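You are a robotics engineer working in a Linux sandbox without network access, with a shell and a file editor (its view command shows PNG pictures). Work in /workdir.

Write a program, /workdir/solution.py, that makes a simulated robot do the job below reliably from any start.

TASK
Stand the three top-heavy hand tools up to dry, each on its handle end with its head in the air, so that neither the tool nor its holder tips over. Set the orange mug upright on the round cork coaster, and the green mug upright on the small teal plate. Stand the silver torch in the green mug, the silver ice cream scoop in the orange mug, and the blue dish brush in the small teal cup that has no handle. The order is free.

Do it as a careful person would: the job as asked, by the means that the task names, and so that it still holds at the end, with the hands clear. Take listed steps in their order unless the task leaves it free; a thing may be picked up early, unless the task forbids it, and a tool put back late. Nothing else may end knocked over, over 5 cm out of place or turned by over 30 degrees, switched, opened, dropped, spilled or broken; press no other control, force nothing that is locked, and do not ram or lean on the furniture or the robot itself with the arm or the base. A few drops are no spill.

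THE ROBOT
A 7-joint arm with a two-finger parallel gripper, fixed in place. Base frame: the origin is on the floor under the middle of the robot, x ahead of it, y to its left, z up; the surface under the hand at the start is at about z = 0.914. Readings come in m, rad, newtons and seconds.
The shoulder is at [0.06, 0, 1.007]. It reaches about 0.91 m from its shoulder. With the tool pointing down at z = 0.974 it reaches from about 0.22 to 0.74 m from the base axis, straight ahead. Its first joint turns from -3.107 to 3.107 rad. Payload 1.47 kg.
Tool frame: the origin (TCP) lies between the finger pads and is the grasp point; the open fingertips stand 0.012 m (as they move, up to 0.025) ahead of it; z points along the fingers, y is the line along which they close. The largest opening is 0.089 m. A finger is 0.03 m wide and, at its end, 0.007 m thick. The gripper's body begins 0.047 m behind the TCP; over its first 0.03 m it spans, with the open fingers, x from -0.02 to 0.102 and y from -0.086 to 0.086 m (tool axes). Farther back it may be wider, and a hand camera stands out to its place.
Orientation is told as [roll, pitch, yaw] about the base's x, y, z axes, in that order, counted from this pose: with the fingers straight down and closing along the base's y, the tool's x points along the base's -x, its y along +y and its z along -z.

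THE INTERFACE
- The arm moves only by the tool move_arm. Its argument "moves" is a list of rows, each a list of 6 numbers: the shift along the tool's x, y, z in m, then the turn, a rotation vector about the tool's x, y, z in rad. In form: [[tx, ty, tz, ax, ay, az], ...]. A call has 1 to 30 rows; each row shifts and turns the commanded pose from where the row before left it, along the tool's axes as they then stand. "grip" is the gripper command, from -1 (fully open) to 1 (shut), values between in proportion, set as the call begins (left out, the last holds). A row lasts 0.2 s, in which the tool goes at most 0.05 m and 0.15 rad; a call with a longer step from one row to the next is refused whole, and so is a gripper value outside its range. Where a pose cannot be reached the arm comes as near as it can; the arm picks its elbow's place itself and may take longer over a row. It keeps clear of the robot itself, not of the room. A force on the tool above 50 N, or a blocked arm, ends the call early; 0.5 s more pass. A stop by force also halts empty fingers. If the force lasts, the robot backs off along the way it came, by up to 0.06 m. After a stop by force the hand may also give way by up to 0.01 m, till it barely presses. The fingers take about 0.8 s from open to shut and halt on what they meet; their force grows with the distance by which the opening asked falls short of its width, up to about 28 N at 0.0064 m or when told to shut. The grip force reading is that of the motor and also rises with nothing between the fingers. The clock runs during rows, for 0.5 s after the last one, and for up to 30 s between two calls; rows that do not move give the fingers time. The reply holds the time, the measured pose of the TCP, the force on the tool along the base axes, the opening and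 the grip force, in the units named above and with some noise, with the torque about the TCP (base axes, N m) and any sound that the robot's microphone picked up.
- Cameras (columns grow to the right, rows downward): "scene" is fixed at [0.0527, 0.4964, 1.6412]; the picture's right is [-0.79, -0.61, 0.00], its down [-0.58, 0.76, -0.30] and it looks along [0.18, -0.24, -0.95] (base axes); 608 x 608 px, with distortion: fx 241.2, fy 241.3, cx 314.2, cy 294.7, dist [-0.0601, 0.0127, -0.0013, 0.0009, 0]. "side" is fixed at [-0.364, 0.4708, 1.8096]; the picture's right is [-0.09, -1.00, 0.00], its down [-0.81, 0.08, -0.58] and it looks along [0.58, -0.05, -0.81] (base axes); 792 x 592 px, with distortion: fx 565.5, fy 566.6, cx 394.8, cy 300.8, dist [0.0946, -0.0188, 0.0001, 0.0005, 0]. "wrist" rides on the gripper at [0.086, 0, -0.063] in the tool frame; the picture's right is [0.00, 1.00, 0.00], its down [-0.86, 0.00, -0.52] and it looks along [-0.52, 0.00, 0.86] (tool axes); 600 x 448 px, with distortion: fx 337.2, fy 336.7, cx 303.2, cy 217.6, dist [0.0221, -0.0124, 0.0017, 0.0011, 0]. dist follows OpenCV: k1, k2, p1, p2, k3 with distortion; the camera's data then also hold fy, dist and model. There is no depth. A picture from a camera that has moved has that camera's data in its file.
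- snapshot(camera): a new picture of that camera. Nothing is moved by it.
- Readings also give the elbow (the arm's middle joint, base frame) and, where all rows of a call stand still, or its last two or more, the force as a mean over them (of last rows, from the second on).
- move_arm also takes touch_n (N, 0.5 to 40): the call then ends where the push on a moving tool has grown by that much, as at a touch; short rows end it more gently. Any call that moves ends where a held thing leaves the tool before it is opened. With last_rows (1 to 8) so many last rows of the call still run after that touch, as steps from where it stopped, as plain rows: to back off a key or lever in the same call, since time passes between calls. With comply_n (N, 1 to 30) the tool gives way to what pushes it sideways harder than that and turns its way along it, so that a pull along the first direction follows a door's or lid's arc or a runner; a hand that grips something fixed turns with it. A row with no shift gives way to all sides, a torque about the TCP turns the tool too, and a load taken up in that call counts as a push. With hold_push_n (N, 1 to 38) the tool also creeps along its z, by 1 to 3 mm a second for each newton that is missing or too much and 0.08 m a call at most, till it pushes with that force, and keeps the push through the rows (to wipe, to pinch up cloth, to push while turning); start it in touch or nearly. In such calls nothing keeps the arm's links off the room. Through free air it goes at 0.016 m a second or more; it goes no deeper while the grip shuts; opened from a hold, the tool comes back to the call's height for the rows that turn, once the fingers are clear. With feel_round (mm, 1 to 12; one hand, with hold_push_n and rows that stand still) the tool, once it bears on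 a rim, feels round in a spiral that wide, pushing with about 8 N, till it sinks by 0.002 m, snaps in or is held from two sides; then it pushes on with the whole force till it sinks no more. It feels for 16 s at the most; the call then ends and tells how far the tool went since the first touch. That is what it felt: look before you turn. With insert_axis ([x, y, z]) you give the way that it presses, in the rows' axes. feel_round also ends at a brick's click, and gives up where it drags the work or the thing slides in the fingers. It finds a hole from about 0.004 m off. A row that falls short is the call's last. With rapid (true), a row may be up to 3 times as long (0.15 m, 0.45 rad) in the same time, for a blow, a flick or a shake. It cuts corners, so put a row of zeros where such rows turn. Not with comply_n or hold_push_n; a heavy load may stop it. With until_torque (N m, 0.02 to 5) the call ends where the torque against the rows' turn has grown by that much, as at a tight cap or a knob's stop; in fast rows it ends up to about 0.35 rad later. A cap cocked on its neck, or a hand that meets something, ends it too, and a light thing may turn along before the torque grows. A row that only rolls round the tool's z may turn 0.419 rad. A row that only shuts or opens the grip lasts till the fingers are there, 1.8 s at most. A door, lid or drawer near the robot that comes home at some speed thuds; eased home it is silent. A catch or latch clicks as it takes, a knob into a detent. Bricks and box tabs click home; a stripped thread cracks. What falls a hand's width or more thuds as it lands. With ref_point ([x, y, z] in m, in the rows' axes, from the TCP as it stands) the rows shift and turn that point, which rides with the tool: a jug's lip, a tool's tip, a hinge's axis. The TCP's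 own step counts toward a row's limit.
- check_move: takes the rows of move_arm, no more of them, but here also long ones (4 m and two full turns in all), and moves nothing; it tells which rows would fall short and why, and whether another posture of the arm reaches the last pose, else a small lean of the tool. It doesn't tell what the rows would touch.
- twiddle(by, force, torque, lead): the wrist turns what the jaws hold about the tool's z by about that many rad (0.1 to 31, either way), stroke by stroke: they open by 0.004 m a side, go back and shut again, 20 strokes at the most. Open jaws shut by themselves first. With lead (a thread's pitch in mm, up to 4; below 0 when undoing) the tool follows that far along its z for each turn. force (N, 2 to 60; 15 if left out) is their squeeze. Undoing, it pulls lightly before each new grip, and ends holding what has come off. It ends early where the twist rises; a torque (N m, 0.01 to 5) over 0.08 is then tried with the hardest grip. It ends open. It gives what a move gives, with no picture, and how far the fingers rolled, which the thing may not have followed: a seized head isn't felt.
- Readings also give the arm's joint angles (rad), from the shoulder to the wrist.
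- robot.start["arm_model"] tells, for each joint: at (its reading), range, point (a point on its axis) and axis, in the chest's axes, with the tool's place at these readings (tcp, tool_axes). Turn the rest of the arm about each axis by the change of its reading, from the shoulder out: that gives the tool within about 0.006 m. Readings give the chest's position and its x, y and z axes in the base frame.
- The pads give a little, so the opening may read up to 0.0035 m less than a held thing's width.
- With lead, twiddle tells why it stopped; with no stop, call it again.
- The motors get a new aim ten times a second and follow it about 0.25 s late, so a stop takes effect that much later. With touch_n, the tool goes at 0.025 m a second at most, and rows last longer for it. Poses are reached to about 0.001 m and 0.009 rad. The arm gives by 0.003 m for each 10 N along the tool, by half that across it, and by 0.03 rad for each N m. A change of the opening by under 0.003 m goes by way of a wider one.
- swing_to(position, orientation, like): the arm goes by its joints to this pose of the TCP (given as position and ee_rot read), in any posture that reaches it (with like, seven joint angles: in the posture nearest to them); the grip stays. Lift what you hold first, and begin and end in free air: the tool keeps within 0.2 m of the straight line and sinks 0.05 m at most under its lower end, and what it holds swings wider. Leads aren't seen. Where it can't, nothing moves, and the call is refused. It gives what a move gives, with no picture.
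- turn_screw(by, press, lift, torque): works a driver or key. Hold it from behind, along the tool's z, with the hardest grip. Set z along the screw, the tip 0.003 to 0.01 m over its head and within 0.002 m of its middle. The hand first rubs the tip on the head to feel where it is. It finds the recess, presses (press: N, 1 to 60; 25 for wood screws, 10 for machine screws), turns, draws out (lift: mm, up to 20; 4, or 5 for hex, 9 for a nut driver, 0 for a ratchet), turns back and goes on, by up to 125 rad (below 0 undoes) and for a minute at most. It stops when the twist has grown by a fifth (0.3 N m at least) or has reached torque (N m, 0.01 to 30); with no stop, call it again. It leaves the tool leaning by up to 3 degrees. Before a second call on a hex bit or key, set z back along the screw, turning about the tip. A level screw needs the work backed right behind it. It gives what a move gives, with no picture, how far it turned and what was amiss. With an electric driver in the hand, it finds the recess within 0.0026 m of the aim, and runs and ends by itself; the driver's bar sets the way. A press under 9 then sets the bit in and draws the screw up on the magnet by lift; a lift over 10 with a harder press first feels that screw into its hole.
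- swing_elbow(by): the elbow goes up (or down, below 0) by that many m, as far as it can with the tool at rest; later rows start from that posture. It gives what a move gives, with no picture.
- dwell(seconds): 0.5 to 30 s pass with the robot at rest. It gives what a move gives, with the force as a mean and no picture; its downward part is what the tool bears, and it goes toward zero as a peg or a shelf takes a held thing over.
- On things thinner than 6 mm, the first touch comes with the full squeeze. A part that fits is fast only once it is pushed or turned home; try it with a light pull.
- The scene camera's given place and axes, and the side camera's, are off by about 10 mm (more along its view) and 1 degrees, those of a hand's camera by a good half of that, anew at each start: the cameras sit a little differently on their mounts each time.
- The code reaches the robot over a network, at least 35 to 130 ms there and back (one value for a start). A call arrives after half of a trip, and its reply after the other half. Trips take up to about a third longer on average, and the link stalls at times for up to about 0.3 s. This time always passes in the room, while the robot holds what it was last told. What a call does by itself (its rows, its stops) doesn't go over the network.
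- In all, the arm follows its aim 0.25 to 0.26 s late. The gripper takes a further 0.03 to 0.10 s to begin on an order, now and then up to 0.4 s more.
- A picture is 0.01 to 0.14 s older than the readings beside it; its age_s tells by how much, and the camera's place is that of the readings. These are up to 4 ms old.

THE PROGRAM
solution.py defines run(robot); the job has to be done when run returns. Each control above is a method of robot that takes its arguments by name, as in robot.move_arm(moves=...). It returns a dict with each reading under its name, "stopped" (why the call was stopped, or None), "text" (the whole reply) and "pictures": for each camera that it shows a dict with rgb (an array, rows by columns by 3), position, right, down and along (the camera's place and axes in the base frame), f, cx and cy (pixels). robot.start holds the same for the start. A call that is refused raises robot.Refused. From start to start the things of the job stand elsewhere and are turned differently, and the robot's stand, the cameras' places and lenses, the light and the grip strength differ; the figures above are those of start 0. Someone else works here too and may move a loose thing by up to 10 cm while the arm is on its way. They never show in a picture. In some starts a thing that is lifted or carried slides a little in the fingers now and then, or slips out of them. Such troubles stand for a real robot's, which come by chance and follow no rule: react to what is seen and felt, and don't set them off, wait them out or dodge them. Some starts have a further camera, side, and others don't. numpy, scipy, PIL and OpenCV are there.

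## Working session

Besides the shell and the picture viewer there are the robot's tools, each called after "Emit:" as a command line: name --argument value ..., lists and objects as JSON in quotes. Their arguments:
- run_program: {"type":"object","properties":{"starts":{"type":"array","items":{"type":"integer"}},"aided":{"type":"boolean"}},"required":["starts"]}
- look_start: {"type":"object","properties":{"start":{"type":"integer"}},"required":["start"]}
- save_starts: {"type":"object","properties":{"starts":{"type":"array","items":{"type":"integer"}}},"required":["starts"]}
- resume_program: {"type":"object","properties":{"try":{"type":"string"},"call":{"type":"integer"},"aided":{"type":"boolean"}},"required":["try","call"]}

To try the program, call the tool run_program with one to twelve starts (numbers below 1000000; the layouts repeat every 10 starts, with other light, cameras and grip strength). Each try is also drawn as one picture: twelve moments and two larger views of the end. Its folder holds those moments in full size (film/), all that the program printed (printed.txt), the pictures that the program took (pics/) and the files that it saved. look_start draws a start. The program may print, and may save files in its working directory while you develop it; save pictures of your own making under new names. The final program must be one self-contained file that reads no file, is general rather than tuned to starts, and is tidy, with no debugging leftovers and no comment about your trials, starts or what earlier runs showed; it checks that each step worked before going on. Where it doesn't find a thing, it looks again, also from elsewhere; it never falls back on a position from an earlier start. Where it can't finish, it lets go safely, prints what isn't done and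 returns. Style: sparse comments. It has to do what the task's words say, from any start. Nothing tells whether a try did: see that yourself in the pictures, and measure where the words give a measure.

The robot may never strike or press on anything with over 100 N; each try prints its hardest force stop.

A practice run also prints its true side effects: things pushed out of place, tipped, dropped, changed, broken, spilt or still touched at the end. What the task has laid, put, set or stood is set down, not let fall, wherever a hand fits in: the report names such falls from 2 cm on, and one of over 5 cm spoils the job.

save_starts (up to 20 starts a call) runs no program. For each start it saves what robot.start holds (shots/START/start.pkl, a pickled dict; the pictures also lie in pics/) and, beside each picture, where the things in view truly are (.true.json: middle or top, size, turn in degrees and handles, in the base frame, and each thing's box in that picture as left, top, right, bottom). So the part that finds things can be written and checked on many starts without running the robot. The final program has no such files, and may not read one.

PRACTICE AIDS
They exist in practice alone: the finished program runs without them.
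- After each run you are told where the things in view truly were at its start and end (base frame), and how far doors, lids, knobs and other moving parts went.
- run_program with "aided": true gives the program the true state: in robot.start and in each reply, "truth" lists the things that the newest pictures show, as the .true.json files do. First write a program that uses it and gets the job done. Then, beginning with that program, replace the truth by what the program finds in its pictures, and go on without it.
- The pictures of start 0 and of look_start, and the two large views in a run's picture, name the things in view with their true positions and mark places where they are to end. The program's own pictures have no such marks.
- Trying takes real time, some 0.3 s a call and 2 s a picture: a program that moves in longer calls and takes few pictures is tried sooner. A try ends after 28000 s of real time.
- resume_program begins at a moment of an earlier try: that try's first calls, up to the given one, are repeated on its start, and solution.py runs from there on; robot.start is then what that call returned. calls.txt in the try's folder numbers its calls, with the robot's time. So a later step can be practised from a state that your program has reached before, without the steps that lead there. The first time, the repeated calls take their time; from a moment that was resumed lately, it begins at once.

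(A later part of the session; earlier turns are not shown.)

```bash
cd /workdir; cat src/40_plan* src/50_arm*
```

```text
# ---------------------------------------------------------------- planning

NEVER, DETOUR = 1000.0, 40.0
TURNS = (0, 0.3, -0.3, 0.6, -0.6, 0.9, -0.9, 1.2, -1.2)
STATIONS = {TORCH: (0.143,), SCOOP: (0.122, 0.112), BRUSH: (0.137, 0.1)}
LEAN = 0.4


@functools.lru_cache(None)
def hand_spheres(width):
    half, tip = width / 2, fingertip(width)
    finger = np.vstack([beads((x, half + 0.0035, tip - 0.004, 0.004), (x, half + 0.0035, tip - 0.018, 0.004),
                              (x, half + 0.007, tip - 0.024, 0.007), (x, half + 0.007, tip - 0.04, 0.007), step=0.012)
                        for x in (-0.011, 0, 0.011)]
                       + [beads((0, half + 0.012, tip - 0.052, 0.017), (0, half + 0.024, tip - 0.075, 0.02),
                                (0, 0.018, -0.105, 0.039), step=0.03)])
    camera = beads((0.086, 0, -0.066, 0.023), (0.075, 0, -0.095, 0.014), (0.04, 0, -0.135, 0.014), step=0.03)
    flange = beads((0, 0, -0.14, 0.046), (0, 0, -0.26, 0.05), step=0.04)
    return np.vstack([finger, finger * [1, -1, 1, 1], camera, flange])


def elbow_and_wrist(poses):
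    """Where these joints are for each pose of the hand, with the elbow high."""
    z = poses[:, :3, 2]
    behind = poses[:, :3, 3] - 0.247 * z
    wrist = behind - 0.076 * unit(np.cross(z, np.cross(UP, behind - SHOULDER)))
    reach = np.clip(np.linalg.norm(wrist - SHOULDER, axis=1, keepdims=True), 0.1, 0.648)
    out = unit(wrist - SHOULDER)
    along = (reach ** 2 + 0.298 ** 2 - 0.351 ** 2) / (2 * reach)
    aside = np.sqrt(np.maximum(0.298 ** 2 - along ** 2, 0))
    return SHOULDER + along * out + aside * unit(UP - out * out[:, 2:]), wrist


def cylindrical(T):
    """Azimuth, radius and height of the hand, its turn away from the azimuth, and its tilt."""
    p = T[:3, 3]
    return np.array([azimuth(p), radius(p), p[2], wrap(heading_of(T) - azimuth(p)), tilt_of(T)])


def strain(poses):
    """Cost of coming near the limits of the arm."""
    wrist = elbow_and_wrist(poses)[1]
    reach, out = np.linalg.norm(wrist - SHOULDER, axis=1), radius(wrist.T)
    turn, tilt = np.abs([cylindrical(T)[3:] for T in poses]).max(0)
    if reach.max() > 0.642 or reach.min() < 0.2 or out.min() < 0.07 or turn > 3.03 or tilt > 1.65:
        return NEVER
    return 3 * (ramp(reach.max(), 0.61, 0.642) + ramp(reach.min(), 0.28, 0.2) + ramp(out.min(), 0.14, 0.07))


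def sway(poses):
    """Cost of the singular posture in which a loaded arm sways: upper arm upright, hand in line with the forearm."""
    elbow, wrist = elbow_and_wrist(poses)
    slant = ((elbow - SHOULDER) * (wrist - SHOULDER))[:, :2].sum(1) / radius(wrist.T) / 0.293 - 0.18
    bend = np.arcsin(0.999 * poses[:, 2, 2]) - np.arcsin(unit(wrist - elbow)[:, 2]) + 0.11
    return 12 * ramp(np.hypot(slant, bend), 0.24, 0.1)


def placed(poses, spheres):
    return spheres[:, :3] @ poses[:, :3, :3].transpose(0, 2, 1) + poses[:, None, :3, 3]


def with_forearm(poses, spheres):
    """Centres and radii of the spheres at each pose of the hand, and of five more that cover wrist and forearm."""
    elbow, wrist = elbow_and_wrist(poses)
    aside = 0.04 * unit(np.cross(UP, wrist - SHOULDER))
    forearm = np.stack([wrist + aside, wrist - aside] + [wrist + k * (elbow - wrist) for k in (0.2, 0.4, 0.6)], 1)
    return np.concatenate([placed(poses, spheres), forearm], 1), np.r_[spheres[:, 3], np.full(5, 0.052)]


class Obstacles:
    """Everything on the counter as spheres; the clutter's extent is only a guess, so it costs but never forbids."""

    def __init__(self, scene, *leaving_out, extra=NOTHING):
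        filler = np.zeros((4, 4))
        firm = np.vstack([spheres_of(without(scene.poses, *leaving_out)), extra, filler])
        soft = np.vstack([scene.clutter, filler])
        self.firm, self.soft = ((cKDTree(s[:, :3]), np.r_[s[:, 3], 0]) for s in (firm, soft))
        self.footprints, self.room = cKDTree(firm[:, :2]), scene.room

    @staticmethod
    def gaps(kind, centres, radii):
        tree, sizes = kind
        distance, index = tree.query(centres, 3, distance_upper_bound=0.12)
        return np.minimum((distance - sizes[index]).min(-1), 0.2) - radii

    def risk(self, poses, spheres, arm=True):
        """Cost of bringing spheres near to things when their frame, the hand's if arm, goes through poses."""
        poses = np.array(poses)
        centres, radii = with_forearm(poses, spheres) if arm else (placed(poses, spheres), spheres[:, 3])
        gaps = self.gaps(self.firm, centres, radii)
        if arm:
            gaps = np.minimum(gaps, np.where(radii > 0.025, centres[..., 2] - radii - TOP, 1))
        cost = 6 * ramp(gaps, np.clip(1.5 * radii, 0.012, 0.04), 0).max() ** 2 + NEVER * (gaps.min() < 0.001)
        return cost + 3 * ramp(self.gaps(self.soft, centres, radii).min(), 0.04, -0.02) + (strain(poses) if arm else 0)

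    def lifts(self, poses, spheres, margins):
        """By how much each pose of the hand must rise to keep its margin."""
        centres, radii = with_forearm(poses, spheres)
        lifts = np.maximum(TOP + 0.02 - (centres[..., 2] - radii).min(1), 0)
        tight = np.arange(len(poses))
        for _ in range(14):
            gaps = self.gaps(self.firm, centres[tight] + lifts[tight, None, None] * UP, radii).min(1)
            tight = tight[gaps < margins[tight]]
            lifts[tight] += 0.018
        return lifts

    def harm(self, poses, cargo):
        """Cost of carrying at each pose: a fall from high up, on other things or off the counter would be bad."""
        if not len(cargo):
            return np.zeros(len(poses))
        centres = placed(poses, cargo)
        height = np.maximum((centres[..., 2] - cargo[:, 3]).min(1) - TOP, 0)
        aside = self.footprints.query(centres[:, ::3, :2])[0].min(1)
        return (sway(poses) + 15 * height + 2 * ramp(aside, 0.04 + 0.3 * height, 0.01)
                + 12 * ramp(self.room(centres.mean(1)), 0.09 + 0.5 * height, 0) ** 2)


def between(a, b, count):
    return [shifted(a, k * (b - a)[:3, 3]) for k in np.linspace(0, 1, count)]


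@dataclass
class Grasp:
    hand: np.ndarray
    width: float           # between the pads when held
    opening: float
    hover: float           # height over the grasp from which the thing is seen last
    cost: float


def mug_grasps(T):
    """Mugs are pinched by the rim at one side."""
    for side, turn, (tilt, cost) in itertools.product((1, -1), TURNS, ((0.7, 0), (0.4, 1), (0.95, 1))):
        heading = azimuth(T[:3, 3]) + turn
        p = T[:3, 3] + 0.087 * UP + side * 0.036 * toward(heading + np.pi / 2) - 0.003 * toward(heading)
        yield Grasp(hand_pose(p, heading, tilt), 0.012, 0.036, 0.07, cost + 2 * abs(turn))


def spine_yaw(name, T, p):
    """The direction of a tool where it is nearest to p."""
    centres = carry(T, SHAPES[name].spheres[:, :3])
    x, y, _ = np.gradient(centres, axis=0)[np.linalg.norm(centres - p, axis=1).argmin()]
    return np.arctan2(y, x)


def tool_grasps(name, T):
    """Tools are taken by the head or just under it; other holds only serve to move them to a free place."""
    own = SHAPES[name].spheres
    stations = [(x, 1.5 * i) for i, x in enumerate(STATIONS[name])] + [(x, DETOUR - 50 * x) for x in (0.08, 0.05, 0.02)]
    ways = ((0, 0.07, 0), (0, -0.15, 0.5), (0.13, 0.07, 2), (-0.13, 0.07, 2), (0, 0.25, 2),
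            (0, 0.6, DETOUR), (np.pi, -0.1, DETOUR), (np.pi, 0.25, DETOUR), (np.pi, 0.6, DETOUR))
    for (x, price), (turn, tilt, cost), spare, depth in itertools.product(stations, ways, (0.022, 0.016, 0.01),
                                                                          (0.008, 0.016)):
        section = own[np.abs(own[:, 0] - x) < 0.011]
        p, width = carry(T, np.r_[x, section[:, 1:3].mean(0)]), 2 * section[:, 3].max()
        p[2] = max(p[2] + depth, TOP + 0.03) + 0.007 * abs(tilt)
        cost = min(cost + price, DETOUR + 0.1 * (cost + price)) + 100 * (0.022 - spare) + 400 * (depth - 0.008)
        yield Grasp(hand_pose(p, spine_yaw(name, T, p) + turn, tilt), width, width + spare, 0.11, cost)


def squared_up(name, T, hand):
    """The thing's pose in the hand once the pads have centred it."""
    if name in MUGS:
        grip = np.linalg.inv(hand) @ T
        grip[1, 3] = np.sign(grip[1, 3]) * 0.034
        return grip
    turn = wrap(2 * (heading_of(hand) - spine_yaw(name, T, hand[:3, 3]))) / 2
    grip = np.linalg.inv(hand) @ nudge(frame(hand[:3, 3]), np.r_[0, 0, 0, 0, 0, turn]) @ T
    centres = carry(grip, SHAPES[name].spheres[:, :3])
    grip[1, 3] -= centres[np.linalg.norm(centres, axis=1).argmin(), 1]
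    return grip


@dataclass
class Landing:
    """Poses of the thing: over its place, touching down and at rest."""
    over: np.ndarray
    down: np.ndarray
    rest: np.ndarray
    cost: float


def posed(grip, axis, p, heading, elevation):
    """The held thing with its origin at p and its axis raised to elevation, the hand facing along heading."""
    x, _, z = grip[:3, :3] @ axis
    T = hand_pose(np.zeros(3), heading, elevation - np.arctan2(-z, x)) @ grip
    T[:3, 3] = p
    return T


def landing(name, grip, base, turn):
    holder = SHAPES[GOAL[name]]
    p = base[:3, 3] + holder.floor * UP
    heading = azimuth(p) + turn
    if name in MUGS:
        down = posed(grip, UP, p, heading, np.pi / 2)
        return Landing(shifted(down, 0.035 * UP), down, down, 2 * abs(turn))
    own = SHAPES[name].spheres
    shaft = unit(own[np.abs(own[:, 0] - 0.085).argmin(), :3])
    foot = p - 0.36 * holder.radius * toward(heading) + 0.003 * UP
    down, rest = (posed(grip, shaft, foot, heading, np.pi / 2 - lean) for lean in (LEAN - 0.14, LEAN))
    return Landing(shifted(down, 1.3 * (base[:3, 3] + holder.height * UP - foot)), down, rest, 4 * abs(turn))


def way_out(name, hand, T):
    """Where the open hand goes to leave a thing at T: off a leaning tool's side, else straight up."""
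    return shifted(hand, 0.07 * (frame(T[:3, 3], yaw_of(T), rise_of(T))[:3, 2] if stands(name, T) else UP))


def cheapest_landing(options, name, grip, opening, everything, others):
    best = None
    for option in sorted(options, key=lambda option: option.cost):
        if best and option.cost >= best.cost:
            break
        over, down, rest = (T @ np.linalg.inv(grip) for T in (option.over, option.down, option.rest))
        hands = np.array([over, down] + between(rest, way_out(name, rest, option.rest), 3))
        option.cost += (everything.risk(hands, hand_spheres(opening)) + sway(hands[:3]).max()
                        + others.risk([option.over, option.down, option.rest], SHAPES[name].spheres, False))
        if not best or option.cost < best.cost:
            best = option
    return best


def best_landing(name, grip, opening, scene):
    options = [landing(name, grip, scene.poses[GOAL[name]], turn) for turn in TURNS]
    return cheapest_landing(options, name, grip, opening, Obstacles(scene, name), Obstacles(scene, name, GOAL[name]))


def best_parking(name, grip, opening, scene, near):
    """A free place on the counter near by, with a tool's head pointing away from the robot."""
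    obstacles = Obstacles(scene, name)
    spots = plane_grid(near, 0.36, 0.03, TOP).reshape(-1, 3)
    free = np.minimum(scene.room(spots), obstacles.footprints.query(spots[:, :2])[0])
    costs = 20 * ramp(free, 0.15, 0.02) ** 2 + 10 * (np.linalg.norm((spots - near)[:, :2], axis=1) + ramp(radius(spots.T), 0.55, 0.9))
    options = []
    for k, turn in itertools.product(costs.argsort()[:20], (0, 0.8, -0.8, 1.6, -1.6, 2.4, -2.4)):
        p, heading = spots[k], azimuth(spots[k]) + turn
        if name in TOOLS:
            T = posed(grip, toward(0), p, heading, 0 if grip[0, 0] > 0 else np.pi)
            T = resting(name, p, yaw_of(T), roll_of(T))
            cost = abs(wrap(yaw_of(T) - azimuth(p)))
        else:
            T, cost = posed(grip, UP, p, heading, np.pi / 2), 3 * abs(turn)
        options.append(Landing(shifted(T, 0.035 * UP), T, T, costs[k] + cost))
    return cheapest_landing(options, name, grip, opening, obstacles, obstacles)


def best_grasp(name, scene, shunned=()):
    """The grasp that is safest to take and to set down from, with the landing that goes with it."""
    T = scene.poses[name]
    obstacles = Obstacles(scene, name, extra=carry_spheres(T, HANDLE) if name in MUGS else NOTHING)
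    best = None
    for option in sorted(mug_grasps(T) if name in MUGS else tool_grasps(name, T), key=lambda option: option.cost):
        if best and option.cost >= best[0].cost:
            break
        direct = option.cost < DETOUR - 5
        way = between(option.hand, shifted(option.hand, option.hover * UP), 6)
        option.cost += obstacles.risk(way, hand_spheres(option.opening))
        option.cost += 4 * sum(np.less(distance(option.hand, hand), (0.008, 0.08)).all() for hand in shunned)
        end = None
        if direct and option.cost < (best[0].cost if best else NEVER):
            end = best_landing(name, squared_up(name, T, option.hand), option.opening, scene)
            option.cost += min(end.cost, DETOUR)
        if not best or option.cost < best[0].cost:
            best = option, end
    return best


def best_order(todo, scene):
    """The order of the steps in which they hinder each other least, mugs first where it is all the same."""
    rests = {}

    @functools.lru_cache(None)
    def finish(left):
        options, then = [], copy.copy(scene)
        for name in left:
            if GOAL[name] not in left:
                then.poses = {**scene.poses, **{n: rests[n] for n in todo if n not in left}}
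                grasp, end = best_grasp(name, then)
                rests[name] = (end or landing(name, np.eye(4), then.poses[GOAL[name]], 0)).rest
                cost, order = finish(tuple(n for n in left if n != name))
                early = name in TOOLS and any(n in MUGS for n in left)
                options.append((cost + grasp.cost + early, [name] + order))
        return min(options, default=(0, []))

    return finish(tuple(todo))[1]


def track(a, b, bends):
    """Cylindrical poses from a to b, bent aside by two amounts; the hand turns while it is least tilted."""
    d, r = b - a, (a[1] + b[1]) / 2
    along = np.array([d[0] * r, d[1]])
    length = max(np.linalg.norm(along) + 1.5 * np.abs(bends).max(), abs(d[2]), *np.abs([d[0] + d[3], d[4]]) / 2)
    s = np.linspace(0, 1, int(length / 0.028) + 3)
    early, late = ramp(s, 0, 0.65), ramp(s, 0.35, 1)
    turn, tilt = (early, late) if d[4] > 0.5 else (late, early) if d[4] < -0.5 else (s, s)
    points = a + d * np.c_[s, s, s, turn, tilt]
    points[:, :2] += np.outer(np.interp(s, np.linspace(0, 1, 4), [0, *bends, 0]), unit(along[::-1] * [1, -1]) / [r, 1])
    return points


def best_route(start, goal, spheres, cargo, obstacles):
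    """A way round the shoulder that keeps clear of everything; what is carried stays low over free counter."""
    a, b = cylindrical(start), cylindrical(goal)
    best = 2 * NEVER, None
    for bends in sorted(itertools.product((0, 0.05, -0.05, 0.1, -0.1, 0.17, -0.17), repeat=2), key=np.linalg.norm):
        points = track(a, b, bends)
        points[:, 2] = min(a[2], b[2]) if len(cargo) else np.maximum(points[:, 2], TOP + 0.13)
        ground = np.r_[0, np.cumsum(np.linalg.norm(np.diff(points * [a[1], 1, 0, 0.1, 0.1], axis=0), axis=1))]
        if 6 * ground[-1] >= best[0]:
            continue
        poses = np.array([hand_pose(polar(*c[:3]), c[0] + c[3], c[4]) for c in points])
        margins = np.minimum(0.01 + 0.3 * np.minimum(ground, ground[-1] - ground), 0.028 if len(cargo) else 0.045)
        heights = points[:, 2] + obstacles.lifts(poses, spheres, margins)
        heights[[0, -1]] = np.maximum(heights[[0, -1]], (a[2], b[2]))
        poses[:, 2, 3] = (heights - 1.2 * np.abs(ground - ground[:, None])).max(1)
        way = np.array([start, *poses, goal])
        steps = np.maximum(np.linalg.norm(np.diff(way[:, :3, 3], axis=0), axis=1), np.diff(ground, prepend=0, append=0))
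        cost = 6 * steps @ (1 + obstacles.harm(way[1:], cargo)) + obstacles.risk(way[2:], spheres)
        if cost < best[0]:
            best = cost, list(way[1:])
    return best


# ---------------------------------------------------------------- the arm

class Trouble(Exception):
    """A step did not go as planned."""


class Arm:
    def __init__(self, robot):
        self.robot = robot
        self.read(robot.start)

    def read(self, reply):
        self.hand = np.eye(4)
        self.hand[:3, :3] = Rotation.from_euler("xyz", reply["ee_rot"]).as_matrix() @ FINGERS_DOWN
        self.hand[:3, 3] = reply["position"]
        self.width = reply["gripper_width"]
        self.swivel, self.twist = np.abs(reply["joint angles"])[[2, 4]]
        return reply.get("stopped")

    def glide(self, poses, pace=0.04, **options):
        """Pass through the poses; returns why the arm was stopped, if it was."""
        rows, here = [], self.hand
        for pose in poses:
            if pose is not poses[-1] and np.allclose(pose, here, atol=0.002):
                continue
            step = np.linalg.inv(here) @ pose
            shift, turn = step[:3, 3], Rotation.from_matrix(step[:3, :3]).as_rotvec()
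            n = int(max(np.linalg.norm(shift) / pace, np.linalg.norm(turn) / (3.3 * pace))) + 1
            rows += [np.r_[Rotation.from_rotvec(-turn * i / n).apply(shift / n), turn / n].tolist() for i in range(n)]
            here = pose
        rows.append([0.0] * 6)
        for i in range(0, len(rows), 30):
            if stop := self.read(self.robot.move_arm(moves=rows[i:i + 30], **options)):
                return stop
        return None

    def feel(self, poses, force):
        """Move slowly till a touch; returns whether there was one."""
        return bool(self.glide(poses, touch_n=force))

    def open_to(self, width):
        self.read(self.robot.move_arm(moves=[[0.0] * 6], grip=float(np.clip(1 - 2 * width / WIDEST, -1, 1))))

    def raise_elbow(self):
        if 0.45 < self.swivel < 1.4:
            self.read(self.robot.swing_elbow(by=0.15))

    def unfold(self, angle):
        """Take up a posture with the elbow high and the camera on the far side of the hand."""
        self.read(self.robot.swing_to(position=polar(angle, 0.34, 1.23).tolist(),
                                      orientation=[0, 0.6, float(wrap(angle - np.pi))],
                                      like=[float(angle), -0.5, 0, 2, 0, 1.2, 0]))
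```

```bash
cd /workdir; cat src/60_job*; cat hooks.py; cat t20.py; cat ana.py
```

```text
# ---------------------------------------------------------------- the job

ATTEMPTS = 7


def overview(p):
    """A hand pose from which the camera has p a little above the middle of its picture."""
    tilt = np.clip(0.54 + 1.3 * (radius(p) - 0.5), 0.15, 1.0)
    hand = hand_pose(np.zeros(3), azimuth(p), tilt)
    return shifted(hand, np.r_[p[:2], (TOP + p[2]) / 2 + 0.03] - carry(hand, np.array([-0.08, 0, 0.26])))


class Job:
    def __init__(self, robot):
        self.robot, self.arm, self.scene = robot, Arm(robot), Scene()
        self.mount, self.facing, self.view = np.zeros(6), None, None
        self.hand_from_camera = np.linalg.inv(camera_pose(robot.start["pictures"]["wrist"])) @ self.arm.hand
        self.held = self.grip = self.grasp = self.marks = None
        self.attempts, self.shunned = dict.fromkeys(SHAPES, 0), []

    # ---- seeing

    def look(self):
        """Take a picture, and see in it how a held tool now sits in the fingers."""
        picture = self.robot.snapshot(camera="wrist")["pictures"]["wrist"]
        hand = camera_pose(picture) @ self.hand_from_camera
        self.view = View(picture, hand, self.arm.width)
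        self.view.remount(self.mount)
        if self.held:
            self.grip = self.marks.follow(self.view) if self.marks else self.grip
            self.view = self.view.behind(solids({self.held: hand @ self.grip}), 12)
        return self.view

    def visit(self, *stops):
        views = []
        for angle, r, turn, tilt in stops:
            self.travel(hand_pose(polar(angle, r, 1.23), angle + turn, tilt))
            views.append(self.look())
        return views

    def tour(self, skew=0.0, done=()):
        """Pictures of the whole counter, but for the directions in done."""
        near = [a for a in self.facing + skew + np.array([-0.85, -0.3, 0.3, 0.85]) if all(abs(a - b) > 0.2 for b in done)]
        return self.visit(*[(a, 0.36, 0.3 * (-1) ** i, 0.45) for i, a in enumerate(near)],
                          *[(self.facing + skew + a, 0.53, 0, 0.8) for a in (0.8, 0.25, -0.35)])

    def survey(self):
        """Learn how the camera sits on its mount, where the counter is and what stands on it."""
        start = np.clip(azimuth(self.arm.hand[:3, 3]), -1.0, 1.0)
        self.arm.unfold(start)
        self.arm.open_to(0)
        views = self.visit((start - 0.3, 0.36, 0.5, 0.45), (start + 0.3, 0.36, -0.5, 0.45))
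        self.mount = calibrate(views)
        self.facing = counter_edge(views)[0]
        views += self.tour(done=(start - 0.3, start + 0.3))
        self.mount = calibrate(views)
        for name in VESSELS + (COASTER, PLATE) + TOOLS:
            self.scene.spot(views, name, LIKELY)
        edge = counter_edge(views)
        self.facing = edge[0]
        self.scene.clutter = standing_clutter(views, self.scene.poses, edge)
        self.scene.ground = free_ground(views, self.scene.poses, edge)

    def shown(self, name, hand):
        """The share of a thing that a picture like the last would show from this pose of the hand."""
        shape = SHAPES[name]
        marks = shape.spheres[:, :3] if name in TOOLS else disc(shape.radius + 0.01, shape.height)
        return self.view.shows(carry(self.view.hand @ np.linalg.inv(hand) @ self.scene.poses[name], marks)[None]).mean()

    def viewpoints(self, name, base):
        """Poses near base from which the thing can be seen, best first."""
        angle, r, z, turn, tilt = cylindrical(base)
        obstacles, options = Obstacles(self.scene, self.held), []
        for back, aside, up in itertools.product((0, 0.06, 0.12, 0.18), (0, 0.06, -0.06, 0.12, -0.12), (0, 0.04, 0.09)):
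            hand = hand_pose(polar(angle + aside / r, r - back, z + up), angle + aside / r + turn, tilt)
            options.append((12 * (1 - self.shown(name, hand)) + 4 * (back + abs(aside)) + 10 * up
                            + obstacles.risk([hand], self.spheres()) + obstacles.harm(hand[None], self.cargo())[0], hand))
        return [hand for cost, hand in sorted(options, key=lambda option: option[0]) if cost < NEVER]

    def seek(self, name, base):
        """Look for a thing about where it was, from several places if need be."""
        tried = []
        for hand in self.viewpoints(name, base):
            if len(tried) < 4 and all(distance(hand, other)[0] > 0.11 for other in tried):
                tried.append(hand)
                self.travel(hand)
                if self.scene.take_in(self.look(), name, self.held):
                    return True
        return False

    def find(self, name):
        """Find a thing with the hand empty: where it was, else anywhere on the counter."""
        if self.arm.swivel > 1.0 or self.arm.twist > 1.3:
            self.untwist()
        if name in self.scene.poses and self.seek(name, overview(middle_of(name, self.scene.poses[name]))):
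            return
        self.scene.lost.add(name)
        self.arm.open_to(0)
        if not self.scene.spot(self.tour(0.25 * np.sin(2 * self.attempts[name] + 1)), name, LIKELY):
            raise Trouble(f"the {name} is not to be seen")

    # ---- moving

    def cargo(self):
        return carry_spheres(self.grip, SHAPES[self.held].spheres) if self.held else NOTHING

    def spheres(self):
        return np.vstack([hand_spheres(round(self.arm.width, 3)), self.cargo()])

    def holding(self):
        return 0.3 * self.grasp.width < self.arm.width < self.grasp.width + 0.009

    def check_hold(self):
        if self.held and not self.holding():
            raise Trouble(f"the {self.held} slipped out")

    def move(self, poses, pace):
        stop = self.arm.glide(poses, pace)
        self.check_hold()
        off, turned = distance(self.arm.hand, poses[-1])
        if stop or off > 0.015 or turned > 0.08:
            raise Trouble(stop or "the arm fell short of its pose")

    def travel(self, goal):
        self.arm.raise_elbow()
        cost, poses = best_route(self.arm.hand, goal, self.spheres(), self.cargo(), Obstacles(self.scene, self.held))
        if cost >= NEVER:
            raise Trouble("there is no free way")
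        self.move(poses, 0.03 if self.held else 0.045)

    def untwist(self):
        angle = self.facing + np.clip(azimuth(self.arm.hand[:3, 3]) - self.facing, -0.6, 0.6)
        try:
            self.travel(hand_pose(polar(angle, 0.36, 1.25), angle, 0.8))
        except Trouble:
            if self.arm.hand[2, 3] < 1.17:
                raise
        self.arm.unfold(angle)

    # ---- handling

    def approach(self, name):
        """Come to hover over the thing; returns the grasp as seen from there."""
        poses = self.scene.poses
        for _ in range(4):
            grasp, _ = best_grasp(name, self.scene, self.shunned)
            if grasp.cost >= NEVER:
                raise Trouble(f"there is no room to take the {name}")
            before = dict(poses)
            self.arm.open_to(grasp.opening)
            self.travel(shifted(grasp.hand, grasp.hover * UP))
            if not self.scene.take_in(self.look(), name):
                if self.shown(name, self.arm.hand) < 0.6:
                    return grasp
                self.find(name)
            elif all(apart(middle_of(n, T), middle_of(n, poses[n])) < 0.012 for n, T in before.items()):
                if name in MUGS:
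                    poses[name][:3, :3] = before[name][:3, :3]
                if distance(before[name], poses[name])[1] < 0.1:
                    return replace(grasp, hand=poses[name] @ np.linalg.inv(before[name]) @ grasp.hand)
        raise Trouble(f"the {name} is not where it seemed")

    def pick(self, name):
        self.grasp = grasp = self.approach(name)
        self.shunned.append(grasp.hand)
        self.move([shifted(grasp.hand, z * UP) for z in (grasp.hover - 0.01, 0.055)], 0.03)
        self.arm.feel([grasp.hand], 4)
        if distance(self.arm.hand, grasp.hand)[0] > 0.007:
            raise Trouble(f"the fingers met something on their way to the {name}")
        self.arm.open_to(0)
        if not self.holding():
            self.arm.open_to(grasp.opening)
            raise Trouble(f"the fingers missed the {name}")
        self.shunned.pop()
        self.grip, self.marks = squared_up(name, self.scene.poses[name], self.arm.hand), None
        if name in TOOLS and grasp.cost < DETOUR - 5:
            self.marks = Marks(self.look(), name, self.view.hand @ self.grip)
        self.held = name
        self.move([shifted(self.arm.hand, 0.035 * UP)], 0.015)
        self.look()

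    def hand_for(self, T):
        return T @ np.linalg.inv(self.grip)

    def landing(self):
        if self.held in TOOLS and GOAL[self.held] in MUGS and not self.scene.done(GOAL[self.held]):
            raise Trouble(f"the {GOAL[self.held]} is off its place")
        end = best_landing(self.held, self.grip, self.grasp.opening, self.scene)
        if end.cost >= NEVER or self.grasp.cost > DETOUR - 5:
            raise Trouble(f"the {self.held} needs another hold")
        return end

    def deliver(self, name):
        for _ in range(3):
            if not self.seek(GOAL[name], self.hand_for(self.landing().over)):
                self.scene.lost.add(GOAL[name])
                raise Trouble(f"the {GOAL[name]} is not to be seen")
            self.travel(self.hand_for(self.landing().over))
            if name in TOOLS:
                self.look()
            if self.set_down(self.landing(), 0.018):
                return
        raise Trouble(f"the {name} does not go down to its place")

    def park(self):
        near = middle_of(self.held, self.arm.hand @ self.grip)
        end = best_parking(self.held, self.grip, self.grasp.opening, self.scene, near)
        self.travel(self.hand_for(end.over))
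        if not self.set_down(end, 0.04):
            raise Trouble(f"the {self.held} does not reach the counter")

    def set_down(self, end, highest):
        """Lower the held thing till it bears, and let go if that is at the right height."""
        over, down = self.hand_for(end.over), self.hand_for(end.down)
        self.move([over], 0.02)
        touched = self.arm.feel([down, shifted(down, -0.012 * UP)], 2.5)
        high = self.arm.hand[2, 3] - down[2, 3]
        self.check_hold()
        if not touched or not -0.011 < high < highest:
            self.move([over], 0.02)
            return False
        if distance(end.down, end.rest)[1] > 0.01:
            self.arm.feel([self.hand_for(shifted(end.rest, high * UP))], 2.5)
        self.let_go(end.rest)
        return True

    def let_go(self, T):
        name, self.held = self.held, None
        self.scene.poses[name] = T
        self.scene.lost.add(name)
        self.arm.open_to(self.grasp.opening)
        self.move([way_out(name, self.arm.hand, T)], 0.02)
        self.look()

    def recover(self):
        """End with the hand empty and clear of the counter."""
        for last in (False, False, True):
            try:
                if self.held and not self.holding():
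                    T = self.arm.hand @ self.grip
                    self.scene.poses[self.held] = resting(self.held, middle_of(self.held, T), yaw_of(T))
                    self.scene.lost.add(self.held)
                    self.held = None
                elif self.held and not last:
                    self.park()
                elif self.held:
                    self.arm.feel([shifted(self.arm.hand, (TOP - self.arm.hand[2, 3]) * UP)], 3)
                    self.let_go(self.arm.hand @ self.grip)
                if self.arm.hand[2, 3] < TOP + 0.15:
                    self.move([shifted(self.arm.hand, (TOP + 0.16 - self.arm.hand[2, 3]) * UP)], 0.02)
                self.look()
                return
            except (Trouble, self.robot.Refused) as trouble:
                print(f"While making the hand free: {trouble}")

    # ---- the whole

    def transfer(self, name):
        self.find(name)
        if not self.scene.done(name):
            self.pick(name)
            self.deliver(name)
            self.find(name)

    def next_step(self, checked):
        """What to do next and with which thing; None once all is in place and seen so, or past helping."""
        scene, hopeful = self.scene, [name for name in SHAPES if self.attempts[name] < ATTEMPTS]
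        for name in hopeful:
            if name in scene.lost:
                return self.find, name
        todo = [name for name in GOAL if name in hopeful and not scene.done(name) and GOAL[name] not in scene.lost]
        todo = [name for name in todo if GOAL[name] not in MUGS or GOAL[name] in todo or scene.done(GOAL[name])]
        if todo:
            return self.transfer, best_order(todo, scene)[0]
        return next(((self.find, name) for name in VESSELS + TOOLS if name in hopeful and name not in checked), None)

    def attempt(self, act, *names):
        try:
            act(*names)
            return True
        except (Trouble, self.robot.Refused) as trouble:
            print(f"Trouble: {trouble}")
            self.recover()
            return False

    def work(self):
        surveyed, checked = any(self.attempt(self.survey) for _ in range(3)), set()
        while surveyed and (step := self.next_step(checked)):
            act, name = step
            checked = checked | {name} if act == self.find else set()
            worked = self.attempt(act, name)
            self.attempts[name] += 1 if act == self.transfer else 0 if worked else 3
        for name in GOAL:
            if not self.scene.done(name):
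                print(f"Not done: the {name} is not at its place, the {GOAL[name]}.")


def run(robot):
    Job(robot).work()


# ---------------------------------------------------------------- development log (not in the final program)
import pickle, sys, time, traceback
np.set_printoptions(precision=3, suppress=True, linewidth=200)
_F = open("log.txt", "w")
_LOG = []
import os, random
_DROPS = {}
#DROPS
def _maybe_drop(s, k):
    j = s.job; st = _stack()
    if j.held not in _DROPS or "travel" not in st or "deliver" not in st: return None
    rows = k["moves"]; n = _DROPS[j.held]
    if n >= len(rows):
        _DROPS[j.held] -= len(rows); return None
    del _DROPS[j.held]
    r = s.r.move_arm(moves=rows[:max(n, 1)])
    _P("DROP", j.held, n, r["position"], round(tilt_of(frame(np.zeros(3)) @ _H(r)), 2))
    s.r.move_arm(moves=[[0.0] * 6], grip=float(np.clip(1 - 2 * (r["gripper_width"] + 0.02) / WIDEST, -1, 1)))
    s.r.dwell(seconds=0.5)
    s.r.move_arm(moves=[list(_H(r)[2, :3] * 0.0) + [0.0] * 3])
    r = s.r.move_arm(moves=[[0.0] * 6], grip=1.0); r["stopped"] = "injected drop"
    return r
def _H(r):
    T = np.eye(4); T[:3, :3] = Rotation.from_euler("xyz", r["ee_rot"]).as_matrix() @ FINGERS_DOWN; return T
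def _P(*a): print(*a, file=_F, flush=True)
def _stack():
    return ">".join(f.name for f in traceback.extract_stack()[:-2] if hasattr(Job, f.name) and f.name not in ("work", "look", "move", "attempt"))
class _Spy:
    def __init__(s, robot):
        s.r, s.start, s.Refused, s.last, s.n, s.job, s.t = robot, robot.start, robot.Refused, robot.start, 0, None, time.process_time()
    def __getattr__(s, name):
        def call(**k):
            s.n += 1
            cpu = time.process_time() - s.t
            r = _maybe_drop(s, k) if name == "move_arm" and s.job and s.job.held and _DROPS else None
            r = r or getattr(s.r, name)(**k)
            if name == "snapshot":
                j = s.job
                _LOG.append(dict(tag=_stack(), cam=k["camera"], pic=r["pictures"][k["camera"]], truth=r.get("truth"), n=s.n,
                                 last={a: b for a, b in s.last.items() if a not in ("pictures",)},
                                 poses={a: b.copy() for a, b in j.scene.poses.items()}, held=j.held, grip=j.grip, mount=j.mount, lost=set(j.scene.lost)))
                _P(s.n, "pic", len(_LOG) - 1, _stack())
            elif "position" in r:
                s.last = r
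                _P(s.n, r["clock"], f"cpu{cpu:.1f}", name[:5], _stack(), len(k.get("moves", ())), {a: round(b, 2) for a, b in k.items() if a in ("grip", "touch_n")}, r["position"], "w", r["gripper_width"], "F", r["contact_force"],
                   "el", r["elbow"][2], "J", [round(a, 1) for a in r["joint angles"]], *(["STOP", r["stopped"][:90]] if r["stopped"] else []),
                   *[f"!! {a}: {b}" for a, b in r.items() if "reach" in a or "sound" in a or "heard" in a or "micro" in a])
            s.t = time.process_time()
            return r
        return call
_spot = Scene.spot
def _spot2(self, views, name, least, wanted=False):
    old = self.poses.get(name)
    best = [0]
    cand = self.candidates
    def spy(*a):
        for s in cand(*a):
            best[0] = max(best[0], s.merit); yield s
    self.candidates = spy
    ok = _spot(self, views, name, least, wanted)
    del self.candidates
    T = self.poses.get(name)
    if ok and (wanted or old is None or apart(middle_of(name, old), middle_of(name, T)) > 0.004): _P("   spot", name, f"{best[0]:.2f}", middle_of(name, T), np.degrees([yaw_of(T), rise_of(T), roll_of(T)]).round())
    elif not ok and least < SURE: _P("   NOT SEEN", name, f"{best[0]:.2f}")
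    return ok
Scene.spot = _spot2
_slid = slid
def slid(view, edges_at, T, than):
    s = _slid(view, edges_at, T, than); d = distance(T, (s or than).pose)
    _P(f"   in_hand {(s or than).match:.2f} still {than.match:.2f} foot moved {d[0] * 1000:.1f} mm {np.degrees(d[1]):.1f} deg"); return s
_follow = Marks.follow
def _follow2(self, view):
    g = _LOG[-1]["seen_grip"] = _follow(self, view); return g
Marks.follow = _follow2
_init = Trouble.__init__
def _tinit(self, *a):
    _P("TROUBLE", *a, _stack()); Exception.__init__(self, *a)
Trouble.__init__ = _tinit
_let_go = Job.let_go
def _let_go2(self, T):
    _P(f"NOTE touch {self.held[:5]} {1000 * ((self.arm.hand @ self.grip)[2, 3] - T[2, 3]):.0f}"); _let_go(self, T)
Job.let_go = _let_go2
def run(robot):
    spy = _Spy(robot); t = time.process_time()
    try:
        spy.job = Job(spy); spy.job.work()
    except Exception:
        _P(traceback.format_exc()); print(traceback.format_exc()[-500:])
    finally:
        _P("END cpu", round(time.process_time() - t), spy.job.mount, {a: b[:3, 3] for a, b in spy.job.scene.poses.items()})
        pickle.dump(_LOG, open("log.pkl", "wb")); pickle.dump(vars(spy.job.scene), open("scene.pkl", "wb"))
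from ana import *
def draw(v,n,T,img,col):
    p,_,k=outline(v,SHAPES[n],T)
    for u in v.project(p): cv2.circle(img,tuple(np.int32(u)),1,col,-1)
d=sys.argv[1]; n={'s':SCOOP,'t':TORCH,'b':BRUSH,'o':ORANGE,'g':GREEN,'c':CUP}[sys.argv[2]]
L=loadrun('runs/'+d); out=[]
for i in map(int,sys.argv[3:]):
    l=L[i]; v=l['v']; img=v.rgb.copy(); t=raw(l,l['poses']).get(n)
    T=v.hand@l['grip'] if l['held']==n else L[min(i+1,len(L)-1)]['poses'][n]
    draw(v,n,T,img,(255,0,0)); print(i,l['tag'][-20:],t and (t['centre'],t['yaw'],t['tilt'],t['foot_top_z']),carry(T,np.array(CEN[n])),np.degrees([yaw_of(T),rise_of(T),roll_of(T)]).round())
    out.append(img)
mont(out,'v/a.png',3,600)
from dev import *
from S import *
import re
np.set_printoptions(precision=3,suppress=True,linewidth=200)
def loadrun(d):
    L=pickle.load(open(d+'/log.pkl','rb'))
    for l in L:
        l['v']=View(l['pic'],handof(l['last']),l['last']['gripper_width']) if l['cam']=='wrist' else View(l['pic'])
        if l['cam']=='wrist': l['v'].remount(L[-1]['mount'])
    return L
def raw(l,poses):
    """truth entries by my names"""
    out={}
    for t in l['truth'] or []:
        if 'centre' not in t or 'size' not in t: continue
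        if t['name']=='mug':
            c=[n for n in MUGS if n in poses]
            if not c: continue
            n=min(c,key=lambda n:apart(poses[n][:3,3],t['centre']))
        elif t['name'] in NM: n=NM[t['name']]
        else: continue
        out[n]=t
    return out
CEN={TORCH:(0.0835,0,0),SCOOP:(0.095,0,-0.003),BRUSH:(0.085,0,0.006),ORANGE:(0.0188,0,0.0475),GREEN:(0.0188,0,0.0475),CUP:(0,0,0.0375),PLATE:(0,0,0.012),COASTER:(0,0,0.0035)}
def verdict(last):
    out=[]
    def axis(n):
        t=last[n]; return np.array(t['centre'])-(0.0188*toward(np.radians(t['yaw'])) if n in MUGS else 0)
    for n in GOAL:
        if n not in last or GOAL[n] not in last: out.append(f'{n[:5]} ??'); continue
        off=apart(axis(n),axis(GOAL[n]))*1000; t=last[n]
        ok=(off<15 and t['tilt']<3) if n in MUGS else (off<30 and 0.985<t['centre'][2]<1.02 and 45<t['tilt']<135)
        out.append(f"{n[:5]} {off:.0f}/{t['tilt']}"+('' if ok else ' BAD'))
    return ', '.join(out)
def report(d):
    L=pickle.load(open(d+'/log.pkl','rb')); print('==',d); last={}
    for i,l in enumerate(L):
        P=dict(l['poses']); H=handof(l['last'])
        if l['held']: P[l['held']]=H@(l['seen_grip'] if l.get('seen_grip') is not None else l['grip'])
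        R=raw(l,P)
        for n,t in R.items():
            if n==l['held']:
                T=P[n]; e=H[:3,:3].T@(t['centre']-carry(T,np.array(CEN[n])))*1000
                tl=np.degrees(np.arccos(np.clip(T[2,2],-1,1)))
                if np.linalg.norm(e)>6 or abs(t['tilt']-tl)>4.5: print(f'  {i} {l["tag"][9:]} held {n[:6]} err(hand)',e.round(),'tilt',t['tilt'],round(tl),'w',l['last']['gripper_width'])
                last.pop(n,None)
            else:
                if n in last and (np.linalg.norm(np.subtract(t['centre'],last[n]['centre']))>0.004 or abs(t['tilt']-last[n]['tilt'])>3):
                    print(f'  {i} {l["tag"]} MOVED {n[:6]}',np.subtract(t['centre'],last[n]['centre']),'yaw',t['yaw']-last[n]['yaw'],'tilt',t['tilt'],'since',last[n]['i'])
                last[n]=dict(t,i=i)
    txt=open(d+'/log.txt').read()
    for s in txt.splitlines():
        if s.startswith('TROUBLE') or '!!' in s or 'Traceback' in s or 'NOT SEEN' in s or 'DROP' in s: print('  ',s.strip()[-130:])
    print('   touch',re.findall(r'NOTE touch \S+ (.*)',txt),'min elbow',min(map(float,re.findall(r' el (\S+)',txt))),'pics',len(L),'clock',L[-1]['last']['clock'],re.findall(r'END cpu \d+',txt),'min in_hand',min(re.findall(r'in_hand (\S+)',txt),default=0))
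    if L[0]['truth']: print('   end',verdict(last))
if __name__=='__main__':
    for a in sys.argv[1:]:
        for d in sorted(glob.glob(f'runs/{a}*')): report(d)
```

```bash
cd /workdir; python ana.py 015_start51 | grep -v "row 1$" | cut -c1-170; grep -n "spot torch\|NOT SEEN\|pic " runs/015_start51/log.txt | sed -n 30,80p | cut -c1-150
```

```text
== runs/015_start51
  43 recover MOVED orange [0.001 0.008 0.   ] yaw -15.0 tilt 0 since 42
   DROP green mug 14 [0.3687, 0.6396, 1.0371] 0.7
   TROUBLE injected drop transfer>deliver>seek>travel
   DROP dish brush 24 [0.4796, 0.3548, 1.0478] 0.7
   TROUBLE the dish brush slipped out transfer>deliver>seek>travel>check_hold
   DROP torch 29 [0.2207, 0.5037, 1.0778] 0.78
   TROUBLE the torch slipped out transfer>deliver>seek>travel>check_hold
   NOT SEEN torch 0.38
   NOT SEEN torch 0.00
   NOT SEEN torch 0.00
   NOT SEEN torch 0.46
   NOT SEEN torch 0.00
   NOT SEEN torch 0.48
   NOT SEEN torch 0.00
   TROUBLE the torch is not where it seemed transfer>pick>approach
   NOT SEEN torch 0.00
   NOT SEEN torch 0.49
   NOT SEEN torch 0.00
   NOT SEEN torch 0.00
   NOT SEEN torch 0.00
   TROUBLE the torch is not where it seemed transfer>pick>approach
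   NOT SEEN torch 0.40
   NOT SEEN torch 0.00
   NOT SEEN torch 0.39
   NOT SEEN torch 0.00
   NOT SEEN torch 0.47
   NOT SEEN torch 0.00
   NOT SEEN torch 0.39
   NOT SEEN torch 0.00
   NOT SEEN torch 0.34
   TROUBLE the torch is not where it seemed transfer>pick>approach
   NOT SEEN torch 0.43
   NOT SEEN torch 0.00
   NOT SEEN torch 0.44
   NOT SEEN torch 0.00
   NOT SEEN torch 0.00
   NOT SEEN torch 0.00
   NOT SEEN torch 0.48
   TROUBLE the torch is not where it seemed transfer>pick>approach
   NOT SEEN torch 0.46
   NOT SEEN torch 0.00
   NOT SEEN torch 0.00
   NOT SEEN torch 0.00
   NOT SEEN torch 0.50
   NOT SEEN torch 0.00
   NOT SEEN torch 0.48
   TROUBLE the torch is not where it seemed transfer>pick>approach
   NOT SEEN torch 0.49
   NOT SEEN torch 0.00
   NOT SEEN torch 0.00
   NOT SEEN torch 0.00
   NOT SEEN torch 0.00
   NOT SEEN torch 0.41
   TROUBLE the torch is not where it seemed transfer>pick>approach
   touch ['24', '1', '0', ' -2', 'c -0'] min elbow 1.2423 pics 135 clock 677.5 ['END cpu 141'] min in_hand 0.53
   end orang 3/0, green 0/0, dish  24/115, ice c 25/54, torch 238/0 BAD
118:90 pic 28 transfer>pick
124:93 pic 29 recover
126:95 pic 30 find>seek
129:97 pic 31 transfer>find>seek
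133:100 pic 32 transfer>pick>approach
138:104 pic 33 transfer>pick
141:106 pic 34 transfer>pick
144:108 pic 35 transfer>deliver>seek
148:110 pic 36 transfer>deliver
156:116 pic 37 transfer>deliver>set_down>let_go
158:118 pic 38 transfer>find>seek
161:120 pic 39 transfer>find>seek
162:   spot torch 0.54 [0.124 0.441 0.936] [-44.   0.   0.]
166:124 pic 40 transfer>pick>approach
167:   spot torch 0.79 [0.122 0.441 0.936] [-45.   0.   0.]
171:128 pic 41 transfer>pick
174:130 pic 42 transfer>pick
180:133 pic 43 recover
182:135 pic 44 find>seek
183:   NOT SEEN torch 0.38
185:137 pic 45 find>seek
186:   spot torch 0.73 [0.216 0.516 0.936] [79.  0.  0.]
188:139 pic 46 transfer>find>seek
193:143 pic 47 transfer>pick>approach
198:147 pic 48 transfer>pick
201:149 pic 49 transfer>pick
206:153 pic 50 transfer>deliver>seek
210:155 pic 51 transfer>deliver
218:161 pic 52 transfer>deliver>set_down>let_go
220:163 pic 53 transfer>find>seek
223:165 pic 54 transfer>find>seek
224:   spot torch 0.51 [0.218 0.516 0.936] [82.  0.  0.]
227:168 pic 55 transfer>pick>approach
228:   NOT SEEN torch 0.00
230:170 pic 56 transfer>pick>approach>find>seek
231:   spot torch 0.56 [0.218 0.516 0.936] [83.  0.  0.]
234:173 pic 57 transfer>pick>approach
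235:   NOT SEEN torch 0.00
237:175 pic 58 transfer>pick>approach>find>seek
238:   NOT SEEN torch 0.46
240:177 pic 59 transfer>pick>approach>find>seek
241:   spot torch 0.84 [0.216 0.516 0.936] [79.  0.  0.]
244:180 pic 60 transfer>pick>approach
245:   NOT SEEN torch 0.00
247:182 pic 61 transfer>pick>approach>find>seek
248:   NOT SEEN torch 0.48
250:184 pic 62 transfer>pick>approach>find>seek
251:   spot torch 0.83 [0.216 0.516 0.936] [79.  0.  0.]
254:187 pic 63 transfer>pick>approach
255:   NOT SEEN torch 0.00
257:189 pic 64 transfer>pick>approach>find>seek
```

```bash
cd /workdir; python t20.py 015_start51 t 44 45 54 55 58 59
```

```text
44 find>seek ([0.216, 0.511, 0.936], 79.0, 0, [0.914, 0.958]) [0.208 0.465 0.936] [73.  0.  0.]
45 find>seek ([0.216, 0.511, 0.936], 79.0, 0, [0.914, 0.958]) [0.215 0.51  0.936] [79.  0.  0.]
54 transfer>find>seek ([0.216, 0.511, 0.936], 79.0, 0, [0.914, 0.958]) [0.217 0.51  0.936] [82.  0.  0.]
55 ansfer>pick>approach ([0.216, 0.511, 0.936], 79.0, 0, [0.914, 0.958]) [0.217 0.51  0.936] [82.  0.  0.]
58 k>approach>find>seek ([0.216, 0.511, 0.936], 79.0, 0, [0.914, 0.958]) [0.217 0.509 0.936] [83.  0.  0.]
59 k>approach>find>seek ([0.216, 0.511, 0.936], 79.0, 0, [0.914, 0.958]) [0.214 0.51  0.936] [79.  0.  0.]
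```

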